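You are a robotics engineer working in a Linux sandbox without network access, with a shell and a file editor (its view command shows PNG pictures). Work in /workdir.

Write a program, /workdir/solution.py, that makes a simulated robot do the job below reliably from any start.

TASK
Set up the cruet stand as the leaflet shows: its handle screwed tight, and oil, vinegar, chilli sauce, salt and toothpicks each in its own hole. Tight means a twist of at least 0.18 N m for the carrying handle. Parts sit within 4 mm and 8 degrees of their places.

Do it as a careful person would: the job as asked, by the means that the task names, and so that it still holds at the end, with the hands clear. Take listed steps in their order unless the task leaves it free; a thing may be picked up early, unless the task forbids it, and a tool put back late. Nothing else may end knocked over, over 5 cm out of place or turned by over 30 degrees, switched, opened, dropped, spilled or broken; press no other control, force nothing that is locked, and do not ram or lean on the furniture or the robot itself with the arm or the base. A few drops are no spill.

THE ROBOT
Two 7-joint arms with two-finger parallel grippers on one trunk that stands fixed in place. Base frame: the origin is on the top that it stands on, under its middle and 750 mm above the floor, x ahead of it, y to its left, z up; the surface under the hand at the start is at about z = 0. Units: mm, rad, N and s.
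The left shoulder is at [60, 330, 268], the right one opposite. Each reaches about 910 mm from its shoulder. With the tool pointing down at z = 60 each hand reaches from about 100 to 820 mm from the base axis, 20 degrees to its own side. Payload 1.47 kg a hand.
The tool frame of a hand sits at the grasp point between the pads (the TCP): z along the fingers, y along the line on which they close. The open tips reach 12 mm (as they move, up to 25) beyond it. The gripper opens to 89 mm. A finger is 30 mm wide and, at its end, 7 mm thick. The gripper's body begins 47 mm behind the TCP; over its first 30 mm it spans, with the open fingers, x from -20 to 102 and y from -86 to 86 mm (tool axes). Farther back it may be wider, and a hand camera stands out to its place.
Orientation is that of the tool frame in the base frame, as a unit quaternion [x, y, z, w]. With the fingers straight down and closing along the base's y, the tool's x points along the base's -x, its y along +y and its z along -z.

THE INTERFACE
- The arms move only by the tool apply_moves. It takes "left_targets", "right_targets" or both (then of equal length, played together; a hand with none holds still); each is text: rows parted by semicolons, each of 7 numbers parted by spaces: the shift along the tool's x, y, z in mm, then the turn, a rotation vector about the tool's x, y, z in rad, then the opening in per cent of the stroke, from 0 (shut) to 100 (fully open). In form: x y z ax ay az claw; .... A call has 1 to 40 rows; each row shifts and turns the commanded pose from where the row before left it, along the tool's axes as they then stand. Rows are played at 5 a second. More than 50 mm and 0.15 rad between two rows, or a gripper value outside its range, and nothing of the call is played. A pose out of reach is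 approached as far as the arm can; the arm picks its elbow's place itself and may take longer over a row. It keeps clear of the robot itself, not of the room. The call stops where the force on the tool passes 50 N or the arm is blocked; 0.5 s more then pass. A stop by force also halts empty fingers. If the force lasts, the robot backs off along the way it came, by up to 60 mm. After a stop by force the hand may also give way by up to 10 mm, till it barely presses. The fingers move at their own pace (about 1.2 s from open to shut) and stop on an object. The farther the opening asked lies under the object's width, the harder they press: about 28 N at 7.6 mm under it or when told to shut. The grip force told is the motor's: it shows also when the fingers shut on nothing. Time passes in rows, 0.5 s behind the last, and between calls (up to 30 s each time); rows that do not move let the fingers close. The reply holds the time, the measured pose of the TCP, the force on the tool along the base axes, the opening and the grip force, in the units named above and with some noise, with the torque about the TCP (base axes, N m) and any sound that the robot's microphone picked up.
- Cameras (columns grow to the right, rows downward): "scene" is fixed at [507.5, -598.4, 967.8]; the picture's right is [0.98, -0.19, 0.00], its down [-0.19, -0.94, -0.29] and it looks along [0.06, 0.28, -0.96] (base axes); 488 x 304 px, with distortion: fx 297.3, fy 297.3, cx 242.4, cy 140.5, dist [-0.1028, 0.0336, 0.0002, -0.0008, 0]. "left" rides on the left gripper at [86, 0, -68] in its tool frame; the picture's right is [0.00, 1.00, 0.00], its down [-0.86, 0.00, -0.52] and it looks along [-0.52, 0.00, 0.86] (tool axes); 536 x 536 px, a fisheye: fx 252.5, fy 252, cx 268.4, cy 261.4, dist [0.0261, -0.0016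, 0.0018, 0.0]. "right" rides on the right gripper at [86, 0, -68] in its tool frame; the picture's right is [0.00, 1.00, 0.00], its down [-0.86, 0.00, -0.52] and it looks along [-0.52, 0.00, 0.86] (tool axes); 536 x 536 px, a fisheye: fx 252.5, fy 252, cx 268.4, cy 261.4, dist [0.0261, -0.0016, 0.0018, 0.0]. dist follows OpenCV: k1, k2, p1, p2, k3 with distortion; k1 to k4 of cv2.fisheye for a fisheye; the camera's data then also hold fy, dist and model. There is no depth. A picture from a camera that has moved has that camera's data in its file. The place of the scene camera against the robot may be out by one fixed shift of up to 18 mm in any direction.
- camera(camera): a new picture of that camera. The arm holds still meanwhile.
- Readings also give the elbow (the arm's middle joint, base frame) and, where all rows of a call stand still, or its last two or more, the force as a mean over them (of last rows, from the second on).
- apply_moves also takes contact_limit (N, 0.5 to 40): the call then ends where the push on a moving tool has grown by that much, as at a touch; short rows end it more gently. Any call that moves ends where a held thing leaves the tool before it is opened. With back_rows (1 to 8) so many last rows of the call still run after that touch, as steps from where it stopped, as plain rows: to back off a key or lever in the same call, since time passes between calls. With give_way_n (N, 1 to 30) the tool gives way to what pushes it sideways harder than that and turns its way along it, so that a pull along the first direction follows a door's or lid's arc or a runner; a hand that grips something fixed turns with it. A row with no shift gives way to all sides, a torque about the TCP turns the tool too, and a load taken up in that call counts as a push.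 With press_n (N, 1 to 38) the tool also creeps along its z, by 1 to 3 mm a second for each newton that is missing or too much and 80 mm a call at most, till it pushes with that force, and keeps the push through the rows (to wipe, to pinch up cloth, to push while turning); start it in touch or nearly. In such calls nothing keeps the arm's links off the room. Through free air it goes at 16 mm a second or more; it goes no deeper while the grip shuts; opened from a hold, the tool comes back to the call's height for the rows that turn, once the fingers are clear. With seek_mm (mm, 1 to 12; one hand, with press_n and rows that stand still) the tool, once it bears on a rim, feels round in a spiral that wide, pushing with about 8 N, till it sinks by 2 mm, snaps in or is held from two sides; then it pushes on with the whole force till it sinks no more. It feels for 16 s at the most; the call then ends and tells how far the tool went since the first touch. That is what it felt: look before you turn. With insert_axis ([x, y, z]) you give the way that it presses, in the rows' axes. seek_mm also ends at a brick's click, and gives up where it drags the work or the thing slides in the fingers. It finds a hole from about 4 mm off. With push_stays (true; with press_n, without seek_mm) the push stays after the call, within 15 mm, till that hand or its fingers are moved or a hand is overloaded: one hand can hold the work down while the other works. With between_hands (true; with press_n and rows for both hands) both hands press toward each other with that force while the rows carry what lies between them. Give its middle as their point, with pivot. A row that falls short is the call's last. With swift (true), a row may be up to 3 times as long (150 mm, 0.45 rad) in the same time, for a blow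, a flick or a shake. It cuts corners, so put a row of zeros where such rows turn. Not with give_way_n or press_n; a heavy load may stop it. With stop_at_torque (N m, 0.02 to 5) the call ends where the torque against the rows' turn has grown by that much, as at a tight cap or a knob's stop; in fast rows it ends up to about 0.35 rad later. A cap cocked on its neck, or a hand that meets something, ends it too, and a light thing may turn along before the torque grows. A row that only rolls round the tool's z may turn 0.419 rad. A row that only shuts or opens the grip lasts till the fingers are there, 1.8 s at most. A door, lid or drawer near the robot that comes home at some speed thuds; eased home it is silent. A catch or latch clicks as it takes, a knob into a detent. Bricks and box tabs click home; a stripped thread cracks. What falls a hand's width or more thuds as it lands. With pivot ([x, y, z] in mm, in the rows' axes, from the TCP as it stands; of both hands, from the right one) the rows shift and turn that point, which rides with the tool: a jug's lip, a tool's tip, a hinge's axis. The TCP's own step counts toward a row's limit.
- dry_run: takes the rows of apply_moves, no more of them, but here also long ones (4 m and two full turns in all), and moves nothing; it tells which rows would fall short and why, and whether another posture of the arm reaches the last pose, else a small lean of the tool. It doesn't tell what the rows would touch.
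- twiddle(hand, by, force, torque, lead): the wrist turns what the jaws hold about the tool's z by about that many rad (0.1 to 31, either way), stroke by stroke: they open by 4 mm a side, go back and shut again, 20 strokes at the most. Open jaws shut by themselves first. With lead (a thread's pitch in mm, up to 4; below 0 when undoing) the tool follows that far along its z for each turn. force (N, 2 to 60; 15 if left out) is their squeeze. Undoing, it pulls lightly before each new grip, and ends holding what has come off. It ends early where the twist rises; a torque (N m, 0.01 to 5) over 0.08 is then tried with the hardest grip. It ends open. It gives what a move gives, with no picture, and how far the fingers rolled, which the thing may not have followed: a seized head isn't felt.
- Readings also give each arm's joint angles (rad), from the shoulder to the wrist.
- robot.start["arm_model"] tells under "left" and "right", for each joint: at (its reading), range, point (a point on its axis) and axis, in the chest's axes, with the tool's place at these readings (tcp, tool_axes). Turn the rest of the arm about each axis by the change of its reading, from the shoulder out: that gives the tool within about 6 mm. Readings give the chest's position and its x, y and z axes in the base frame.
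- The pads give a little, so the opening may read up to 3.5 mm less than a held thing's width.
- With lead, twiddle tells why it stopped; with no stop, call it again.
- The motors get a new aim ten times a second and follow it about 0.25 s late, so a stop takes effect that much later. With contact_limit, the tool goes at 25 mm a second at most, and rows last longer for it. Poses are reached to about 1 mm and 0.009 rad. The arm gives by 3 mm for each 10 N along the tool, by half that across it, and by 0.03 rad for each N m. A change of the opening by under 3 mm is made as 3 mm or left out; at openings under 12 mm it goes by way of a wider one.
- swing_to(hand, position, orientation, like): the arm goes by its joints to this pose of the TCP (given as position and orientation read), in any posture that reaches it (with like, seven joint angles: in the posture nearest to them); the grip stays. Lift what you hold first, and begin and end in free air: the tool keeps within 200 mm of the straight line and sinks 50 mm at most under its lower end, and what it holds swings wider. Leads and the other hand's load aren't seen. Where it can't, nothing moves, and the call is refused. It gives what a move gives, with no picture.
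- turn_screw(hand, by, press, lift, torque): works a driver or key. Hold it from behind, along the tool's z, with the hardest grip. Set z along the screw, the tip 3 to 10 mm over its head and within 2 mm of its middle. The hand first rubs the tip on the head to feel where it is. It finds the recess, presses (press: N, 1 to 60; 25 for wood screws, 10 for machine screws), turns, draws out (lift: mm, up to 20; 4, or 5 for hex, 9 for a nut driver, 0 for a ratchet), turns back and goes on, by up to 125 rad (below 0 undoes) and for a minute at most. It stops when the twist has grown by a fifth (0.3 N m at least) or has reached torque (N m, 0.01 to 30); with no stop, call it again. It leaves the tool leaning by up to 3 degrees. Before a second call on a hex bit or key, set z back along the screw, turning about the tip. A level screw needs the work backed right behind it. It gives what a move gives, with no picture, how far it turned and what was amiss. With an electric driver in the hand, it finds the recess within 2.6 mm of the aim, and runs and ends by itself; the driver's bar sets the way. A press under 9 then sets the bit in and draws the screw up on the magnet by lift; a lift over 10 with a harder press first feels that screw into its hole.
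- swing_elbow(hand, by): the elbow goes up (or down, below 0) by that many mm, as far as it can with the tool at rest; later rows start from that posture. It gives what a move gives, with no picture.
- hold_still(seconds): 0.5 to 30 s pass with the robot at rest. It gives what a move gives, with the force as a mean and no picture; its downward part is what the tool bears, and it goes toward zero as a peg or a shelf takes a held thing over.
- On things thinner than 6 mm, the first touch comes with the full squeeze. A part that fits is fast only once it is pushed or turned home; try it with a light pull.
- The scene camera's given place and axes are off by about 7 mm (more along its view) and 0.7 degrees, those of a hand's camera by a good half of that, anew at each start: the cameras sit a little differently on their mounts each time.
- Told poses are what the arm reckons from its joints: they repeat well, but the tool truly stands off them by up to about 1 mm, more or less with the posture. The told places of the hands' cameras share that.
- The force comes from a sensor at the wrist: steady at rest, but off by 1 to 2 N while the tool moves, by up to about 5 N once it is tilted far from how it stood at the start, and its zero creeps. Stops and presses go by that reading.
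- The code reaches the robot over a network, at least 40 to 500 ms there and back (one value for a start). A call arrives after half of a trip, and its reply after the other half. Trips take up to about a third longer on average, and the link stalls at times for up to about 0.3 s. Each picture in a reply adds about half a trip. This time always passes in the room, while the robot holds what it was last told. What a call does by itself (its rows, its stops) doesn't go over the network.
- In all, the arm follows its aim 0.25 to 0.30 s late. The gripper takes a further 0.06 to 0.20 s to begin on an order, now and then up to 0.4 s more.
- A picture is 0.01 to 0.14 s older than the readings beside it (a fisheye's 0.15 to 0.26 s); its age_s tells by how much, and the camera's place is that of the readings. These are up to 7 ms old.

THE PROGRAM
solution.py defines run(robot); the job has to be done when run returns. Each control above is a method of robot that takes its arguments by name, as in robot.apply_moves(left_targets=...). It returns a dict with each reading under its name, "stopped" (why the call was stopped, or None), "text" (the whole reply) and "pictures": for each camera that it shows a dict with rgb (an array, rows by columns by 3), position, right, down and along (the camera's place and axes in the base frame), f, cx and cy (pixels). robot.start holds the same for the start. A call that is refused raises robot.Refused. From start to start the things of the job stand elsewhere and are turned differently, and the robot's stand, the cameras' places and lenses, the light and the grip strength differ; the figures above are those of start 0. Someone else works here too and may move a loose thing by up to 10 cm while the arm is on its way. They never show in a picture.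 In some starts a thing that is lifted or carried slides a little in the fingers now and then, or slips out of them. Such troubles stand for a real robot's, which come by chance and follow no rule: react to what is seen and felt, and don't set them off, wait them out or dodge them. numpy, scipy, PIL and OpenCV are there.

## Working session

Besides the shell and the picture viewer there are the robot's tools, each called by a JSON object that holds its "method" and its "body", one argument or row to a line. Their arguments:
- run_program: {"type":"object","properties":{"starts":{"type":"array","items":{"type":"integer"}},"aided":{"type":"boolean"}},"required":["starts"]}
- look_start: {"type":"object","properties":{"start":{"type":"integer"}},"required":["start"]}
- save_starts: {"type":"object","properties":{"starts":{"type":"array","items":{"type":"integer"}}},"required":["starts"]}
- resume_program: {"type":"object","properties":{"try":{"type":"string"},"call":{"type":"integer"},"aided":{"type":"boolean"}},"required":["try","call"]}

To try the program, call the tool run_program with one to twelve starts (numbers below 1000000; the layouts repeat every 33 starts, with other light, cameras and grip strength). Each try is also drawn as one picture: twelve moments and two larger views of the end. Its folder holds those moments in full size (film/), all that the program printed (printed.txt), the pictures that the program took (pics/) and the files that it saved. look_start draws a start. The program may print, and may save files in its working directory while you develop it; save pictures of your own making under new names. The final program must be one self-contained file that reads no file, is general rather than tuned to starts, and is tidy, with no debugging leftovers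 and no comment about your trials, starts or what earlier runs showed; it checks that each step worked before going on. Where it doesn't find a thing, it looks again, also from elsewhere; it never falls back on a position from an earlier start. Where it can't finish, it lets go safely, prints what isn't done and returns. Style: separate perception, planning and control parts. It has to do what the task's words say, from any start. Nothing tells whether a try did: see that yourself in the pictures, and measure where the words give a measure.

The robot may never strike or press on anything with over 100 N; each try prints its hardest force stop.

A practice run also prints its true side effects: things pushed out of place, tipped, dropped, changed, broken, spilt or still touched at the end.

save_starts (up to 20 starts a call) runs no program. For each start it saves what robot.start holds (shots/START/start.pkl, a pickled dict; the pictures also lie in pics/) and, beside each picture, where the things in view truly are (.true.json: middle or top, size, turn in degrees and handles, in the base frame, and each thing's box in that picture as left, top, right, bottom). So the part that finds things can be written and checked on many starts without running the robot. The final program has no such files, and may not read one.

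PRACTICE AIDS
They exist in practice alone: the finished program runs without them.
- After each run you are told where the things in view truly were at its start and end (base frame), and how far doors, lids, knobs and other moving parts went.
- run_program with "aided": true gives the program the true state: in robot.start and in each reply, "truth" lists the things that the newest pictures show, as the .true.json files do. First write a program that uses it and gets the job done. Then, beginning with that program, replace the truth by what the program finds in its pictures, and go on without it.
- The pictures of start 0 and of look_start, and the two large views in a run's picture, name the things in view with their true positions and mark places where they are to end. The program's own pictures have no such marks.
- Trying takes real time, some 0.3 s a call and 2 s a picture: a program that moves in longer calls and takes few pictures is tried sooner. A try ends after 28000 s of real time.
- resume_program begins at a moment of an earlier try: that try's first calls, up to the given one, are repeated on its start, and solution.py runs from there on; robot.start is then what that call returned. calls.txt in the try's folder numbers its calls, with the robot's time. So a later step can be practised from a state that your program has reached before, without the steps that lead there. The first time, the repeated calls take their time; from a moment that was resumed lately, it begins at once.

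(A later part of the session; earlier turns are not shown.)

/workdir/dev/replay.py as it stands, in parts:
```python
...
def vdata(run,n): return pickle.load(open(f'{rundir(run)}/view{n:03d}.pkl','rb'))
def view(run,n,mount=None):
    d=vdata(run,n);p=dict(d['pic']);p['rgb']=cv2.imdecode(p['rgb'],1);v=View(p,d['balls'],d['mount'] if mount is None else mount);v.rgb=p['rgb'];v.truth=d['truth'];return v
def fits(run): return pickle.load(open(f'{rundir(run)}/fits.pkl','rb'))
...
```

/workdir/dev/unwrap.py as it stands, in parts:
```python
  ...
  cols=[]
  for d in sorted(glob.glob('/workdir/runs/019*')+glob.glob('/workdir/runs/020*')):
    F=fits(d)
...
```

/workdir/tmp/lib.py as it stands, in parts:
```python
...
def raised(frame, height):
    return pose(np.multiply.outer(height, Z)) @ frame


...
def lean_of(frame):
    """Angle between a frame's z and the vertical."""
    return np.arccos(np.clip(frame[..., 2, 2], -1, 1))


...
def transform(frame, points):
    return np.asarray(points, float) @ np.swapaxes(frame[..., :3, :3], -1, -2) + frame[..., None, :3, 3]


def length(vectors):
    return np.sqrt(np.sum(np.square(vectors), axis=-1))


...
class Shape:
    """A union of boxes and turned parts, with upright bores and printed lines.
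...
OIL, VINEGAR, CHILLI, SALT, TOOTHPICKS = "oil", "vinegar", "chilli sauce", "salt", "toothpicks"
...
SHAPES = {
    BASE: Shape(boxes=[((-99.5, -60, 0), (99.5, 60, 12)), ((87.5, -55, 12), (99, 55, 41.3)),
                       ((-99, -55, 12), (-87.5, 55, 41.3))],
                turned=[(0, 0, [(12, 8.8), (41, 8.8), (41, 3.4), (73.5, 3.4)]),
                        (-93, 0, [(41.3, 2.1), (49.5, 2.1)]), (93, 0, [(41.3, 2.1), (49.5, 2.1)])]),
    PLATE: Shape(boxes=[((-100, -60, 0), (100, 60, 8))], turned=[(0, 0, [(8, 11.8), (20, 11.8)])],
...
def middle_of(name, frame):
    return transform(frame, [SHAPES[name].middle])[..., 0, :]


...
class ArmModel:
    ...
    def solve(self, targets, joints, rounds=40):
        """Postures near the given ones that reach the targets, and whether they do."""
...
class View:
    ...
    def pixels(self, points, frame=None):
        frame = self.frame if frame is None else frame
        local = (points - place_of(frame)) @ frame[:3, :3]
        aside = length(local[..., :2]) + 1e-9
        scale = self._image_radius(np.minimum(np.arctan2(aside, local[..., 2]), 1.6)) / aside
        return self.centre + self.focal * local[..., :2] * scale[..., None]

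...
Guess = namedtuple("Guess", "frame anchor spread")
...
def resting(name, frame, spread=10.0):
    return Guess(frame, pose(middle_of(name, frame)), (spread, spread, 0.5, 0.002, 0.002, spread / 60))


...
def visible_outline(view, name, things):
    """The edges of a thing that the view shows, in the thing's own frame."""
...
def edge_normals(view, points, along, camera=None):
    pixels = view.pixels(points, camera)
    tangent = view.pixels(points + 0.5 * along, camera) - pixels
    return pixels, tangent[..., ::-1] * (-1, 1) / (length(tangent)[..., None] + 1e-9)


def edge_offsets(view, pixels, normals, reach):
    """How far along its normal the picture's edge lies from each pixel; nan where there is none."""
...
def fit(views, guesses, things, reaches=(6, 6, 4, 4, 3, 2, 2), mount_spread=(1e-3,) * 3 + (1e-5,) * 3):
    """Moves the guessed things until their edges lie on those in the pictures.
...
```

View /workdir/tmp/m.png

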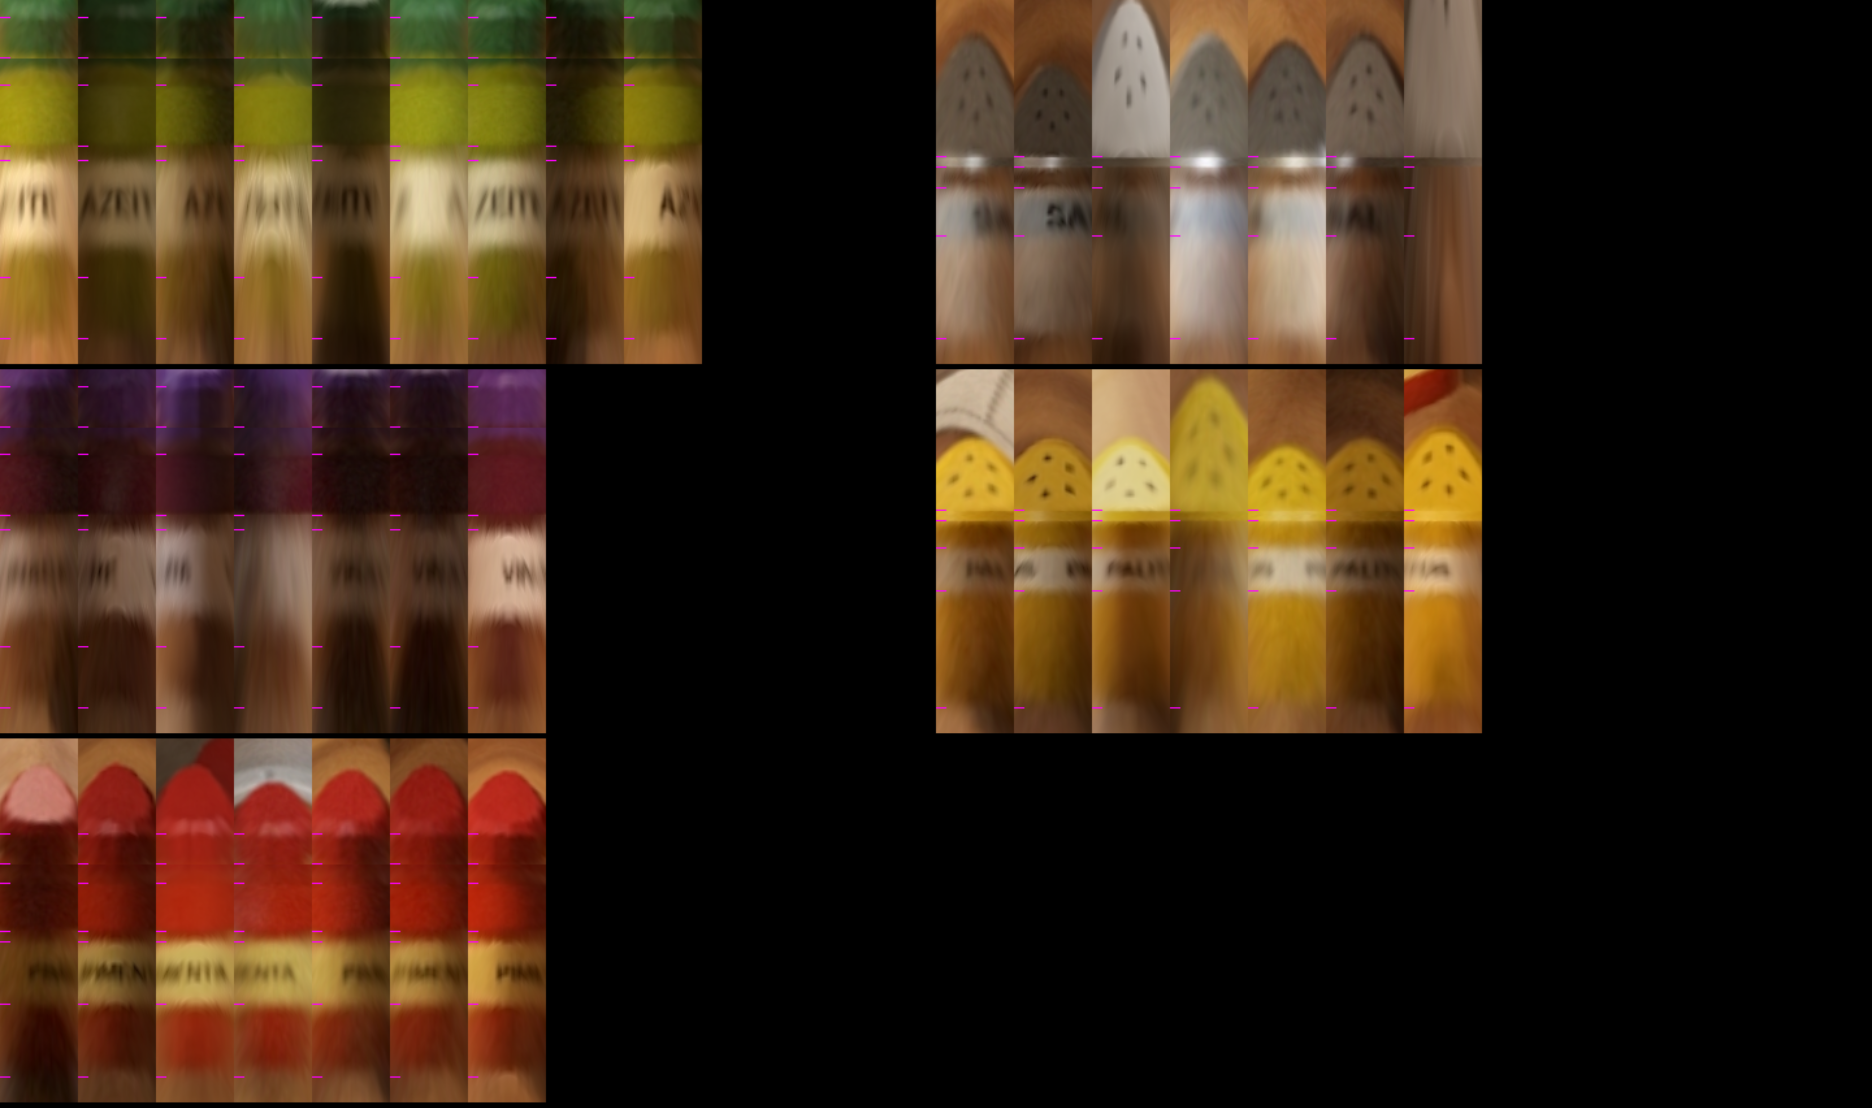

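```bash
cd /workdir; cat > dev/prof.py <<'E'
from replay import *
import functools
INIT={OIL:[(0,20),(3,22.3),(35,22.3),(68.5,22.3),(74,22.3),(97.5,8.8),(108,8.8),(108,10.8),(123.5,10.8)],
CHILLI:[(0,14),(3,16.4),(26.5,16.4),(52,16.4),(56,16.4),(74.5,9),(82,9),(82,10.8),(93.5,10.8)],
SALT:[(0,15),(1.5,17),(39.5,17),(58,17),(65.7,17),(70,12)],TOOTHPICKS:[(0,12),(1.5,14),(45,14),(61.5,14),(71.6,14),(76,9)]}
name=dict(o=OIL,c=CHILLI,s=SALT,t=TOOTHPICKS)[sys.argv[1]];names=[OIL,VINEGAR] if name==OIL else [name]
cases=[]
for d in sorted(glob.glob('/workdir/runs/019*')+glob.glob('/workdir/runs/020*')):
    F=fits(d);V=functools.cache(lambda n,d=d:view(d,n));seen=set()
    for f in F:
        if len(f['a'])>1 and len(f['views'])>5:
            vs=[view(d,n,vdata(d,n)['mount']@f['mount']) for n in f['views']]
            if ('cal' not in seen):
              for n in names:
                if n in f['res']: cases.append((vs,n,resting(n,raised(f['res'][n][0],-f['res'][n][0][2,3]-.4),2)._replace(spread=(2,2,.1,.002,.002,.01)),f['things']|{k:r[0] for k,r in f['res'].items()},'s'))
            seen.add('cal')
        for n in names:
            if list(f['res'])==[n] and len(f['views'])==1 and not f['a'] and f['res'][n][1]>.55 and f['res'][n][2]>60:
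                g=Guess(*f['guesses'][n]);k='h' if g.spread[1]==.4 else 's'
                if (n,k,f['res'][n][0][2,3]>65) in seen or k=='h' and f['res'][n][0][2,3]<65: continue
                seen.add((n,k,f['res'][n][0][2,3]>65))
                if k=='s': g=g._replace(frame=raised(g.frame,-g.frame[2,3]-.4),spread=(4,4,.1,.002,.002,.01))
                cases.append(([V(f['views'][0])],n,g,f['things'],k))
print(len(cases))
P=np.array(INIT[name],float)
for it in range(5):
    for n in names: SHAPES[n]=Shape(turned=[(0,0,P)])
    A=[[] for _ in P];B=[[] for _ in P];W=[[] for _ in P];side=[];sup={'h':[],'s':[]};dz=[]
    for vs,n,g,th,k in cases:
        s=fit(vs,{n:g},th,(4,4,3,2,2))[0][n];sup[k].append(s.support)
        if k=='h': dz.append([*(middle_of(n,s.frame)-middle_of(n,g.frame)),np.degrees(lean_of(s.frame))])
        for v in vs:
            l,a=visible_outline(v,n,th|{n:s.frame})
            if len(l)<10: continue
            pts=transform(s.frame,l);px,nn=edge_normals(v,pts,a@s.frame[:3,:3].T);o=edge_offsets(v,px,nn,2.5)
            rad=l*(1,1,0)/length(l[:,:2])[:,None]
            J=np.stack([np.sum((v.pixels(transform(s.frame,l+dd))-px)*nn,-1) for dd in (Z,rad)],-1)
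            for i,(z,r) in enumerate(P):
                m=(np.abs(l[:,2]-z)<1e-6)&(np.abs(length(l[:,:2])-r)<1e-6)&(np.abs(a[:,2])<.01)
                A[i]+=list(J[m]);B[i]+=list(o[m])
            m=(np.abs(a[:,2])>.99)&(l[:,2]<P[-2,0]*.6)&np.isfinite(o);side+=list(o[m]/J[m,1])
    print('it',it,'support',{k:round(np.mean(x),3) for k,x in sup.items()},'held moved',np.mean(dz,0),np.std(dz,0),'side dr',round(np.median(side),2))
    for i in range(1,len(P)):
        a,b=np.array(A[i]),np.array(B[i])
        if len(b)<20: continue
        ok=np.isfinite(b);hit=np.mean(np.abs(np.nan_to_num(b,nan=9))<1);a,b=a[ok],b[ok];x=np.zeros(2)
        for _ in range(6):
            w=1/(1+((b-a@x)/.7)**2)**2;x=np.linalg.solve(a.T@(w[:,None]*a)+np.diag([5,60]),a.T@(w*b))
        if it==4: print('  ',P[i],'n',len(A[i]),'hit %.2f'%hit,x)
        P[i]+=x
    P[0]=(0,P[1,1]-2.5)
print([(round(float(a),1),round(float(b),1)) for a,b in P])
E
export OMP_NUM_THREADS=1; (python dev/prof.py o > tmp/po.txt; python dev/prof.py t > tmp/pt.txt) & (python dev/prof.py c > tmp/pc.txt;python dev/prof.py s > tmp/ps.txt); wait; cat tmp/p[ocst].txt
```

```text
25
it 0 support {'h': np.float64(0.716), 's': np.float64(0.665)} held moved [ 0.44 -0.16  0.95  0.26] [0.44 0.69 0.23 0.17] side dr -0.07
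it 1 support {'h': np.float64(0.829), 's': np.float64(0.672)} held moved [ 0.35 -0.23  0.86  0.45] [0.44 0.63 0.38 0.21] side dr -0.11
it 2 support {'h': np.float64(0.825), 's': np.float64(0.693)} held moved [ 0.35 -0.18  0.8   0.64] [0.4  0.62 0.3  0.15] side dr -0.17
it 3 support {'h': np.float64(0.871), 's': np.float64(0.693)} held moved [ 0.29 -0.17  0.64  0.61] [0.35 0.54 0.35 0.16] side dr -0.19
it 4 support {'h': np.float64(0.866), 's': np.float64(0.685)} held moved [ 0.22 -0.17  0.53  0.58] [0.3  0.47 0.4  0.17] side dr -0.21
   [ 1.77 16.3 ] n 1351 hit 0.63 [-0.09 -0.01]
   [28.88 16.74] n 1429 hit 0.70 [0.01 0.03]
   [52.65 16.68] n 1698 hit 0.65 [0.06 0.07]
   [52.85 16.81] n 1748 hit 0.64 [-0.05 -0.  ]
   [74.75  9.02] n 672 hit 0.51 [-0.01 -0.  ]
   [82.51 10.7 ] n 823 hit 0.48 [0.01 0.01]
   [93.66 10.87] n 1554 hit 0.56 [-0.02  0.01]
[(0.0, 13.8), (1.7, 16.3), (28.9, 16.8), (52.7, 16.7), (52.8, 16.8), (74.7, 9.0), (82.5, 9.0), (82.5, 10.7), (93.6, 10.9)]
56
it 0 support {'h': np.float64(0.729), 's': np.float64(0.647)} held moved [0.18 0.17 0.91 0.25] [0.52 0.33 0.62 0.1 ] side dr -0.13
it 1 support {'h': np.float64(0.784), 's': np.float64(0.669)} held moved [0.12 0.09 0.79 0.3 ] [0.49 0.31 0.62 0.12] side dr -0.17
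it 2 support {'h': np.float64(0.786), 's': np.float64(0.666)} held moved [0.06 0.07 0.55 0.3 ] [0.44 0.3  0.63 0.13] side dr -0.25
it 3 support {'h': np.float64(0.79), 's': np.float64(0.667)} held moved [0.03 0.05 0.39 0.3 ] [0.4  0.31 0.62 0.12] side dr -0.29
it 4 support {'h': np.float64(0.774), 's': np.float64(0.67)} held moved [0.03 0.05 0.33 0.33] [0.41 0.32 0.61 0.14] side dr -0.3
   [ 1.26 22.2 ] n 3422 hit 0.59 [0.02 0.02]
   [37.98 22.77] n 3436 hit 0.70 [0.03 0.01]
   [69.   22.61] n 3342 hit 0.66 [ 0.02 -0.  ]
   [72.78 22.75] n 4634 hit 0.44 [-1.4  0.2]
   [98.08  9.02] n 1430 hit 0.50 [0.04 0.03]
   [107.26   8.86] n 259 hit 0.64 [-0.12  0.02]
   [108.53  10.81] n 1629 hit 0.55 [0.04 0.01]
   [123.76  10.86] n 2685 hit 0.52 [0.03 0.  ]
[(0.0, 19.7), (1.3, 22.2), (38.0, 22.8), (69.0, 22.6), (71.4, 22.9), (98.1, 9.0), (107.1, 8.9), (108.6, 10.8), (123.8, 10.9)]
25
it 0 support {'h': np.float64(0.905), 's': np.float64(0.715)} held moved [ 0.02 -0.25 -0.14  0.36] [0.28 0.38 0.66 0.14] side dr -0.1
it 1 support {'h': np.float64(0.904), 's': np.float64(0.715)} held moved [ 0.07 -0.28 -0.04  0.4 ] [0.25 0.39 0.66 0.15] side dr -0.13
it 2 support {'h': np.float64(0.903), 's': np.float64(0.71)} held moved [ 0.09 -0.3  -0.03  0.39] [0.24 0.36 0.65 0.15] side dr -0.17
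it 3 support {'h': np.float64(0.905), 's': np.float64(0.708)} held moved [ 0.1  -0.3  -0.05  0.4 ] [0.23 0.36 0.63 0.15] side dr -0.17
it 4 support {'h': np.float64(0.905), 's': np.float64(0.709)} held moved [ 0.1  -0.3  -0.08  0.39] [0.23 0.35 0.63 0.16] side dr -0.19
   [ 1.79 16.93] n 1375 hit 0.62 [ 0.03 -0.  ]
   [40.06 17.29] n 1360 hit 0.58 [0.07 0.02]
   [58.08 16.95] n 1260 hit 0.65 [ 0.03 -0.  ]
   [66.01 16.96] n 2209 hit 0.60 [ 0.03 -0.  ]
   [70.04 11.92] n 1787 hit 0.60 [ 0.03 -0.  ]
[(0.0, 14.4), (1.8, 16.9), (40.1, 17.3), (58.1, 16.9), (66.0, 17.0), (70.1, 11.9)]
25
it 0 support {'h': np.float64(0.913), 's': np.float64(0.709)} held moved [0.   0.05 0.   0.45] [0.44 0.28 0.38 0.39] side dr -0.03
it 1 support {'h': np.float64(0.926), 's': np.float64(0.714)} held moved [ 0.04  0.05 -0.03  0.4 ] [0.41 0.27 0.4  0.37] side dr -0.14
it 2 support {'h': np.float64(0.928), 's': np.float64(0.714)} held moved [ 0.05  0.05 -0.07  0.38] [0.41 0.25 0.4  0.35] side dr -0.2
it 3 support {'h': np.float64(0.933), 's': np.float64(0.711)} held moved [ 0.04  0.06 -0.13  0.38] [0.41 0.25 0.39 0.35] side dr -0.23
it 4 support {'h': np.float64(0.923), 's': np.float64(0.711)} held moved [ 0.04  0.06 -0.18  0.38] [0.41 0.25 0.38 0.34] side dr -0.25
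   [ 1.69 14.05] n 1268 hit 0.62 [0.03 0.  ]
   [46.09 14.44] n 1249 hit 0.71 [0.07 0.02]
   [61.93 14.26] n 1171 hit 0.65 [0.05 0.01]
   [72.02 13.98] n 1934 hit 0.64 [ 0.03 -0.  ]
   [76.18  9.02] n 1524 hit 0.58 [0.04 0.  ]
[(0.0, 11.6), (1.7, 14.1), (46.2, 14.5), (62.0, 14.3), (72.1, 14.0), (76.2, 9.0)]
```

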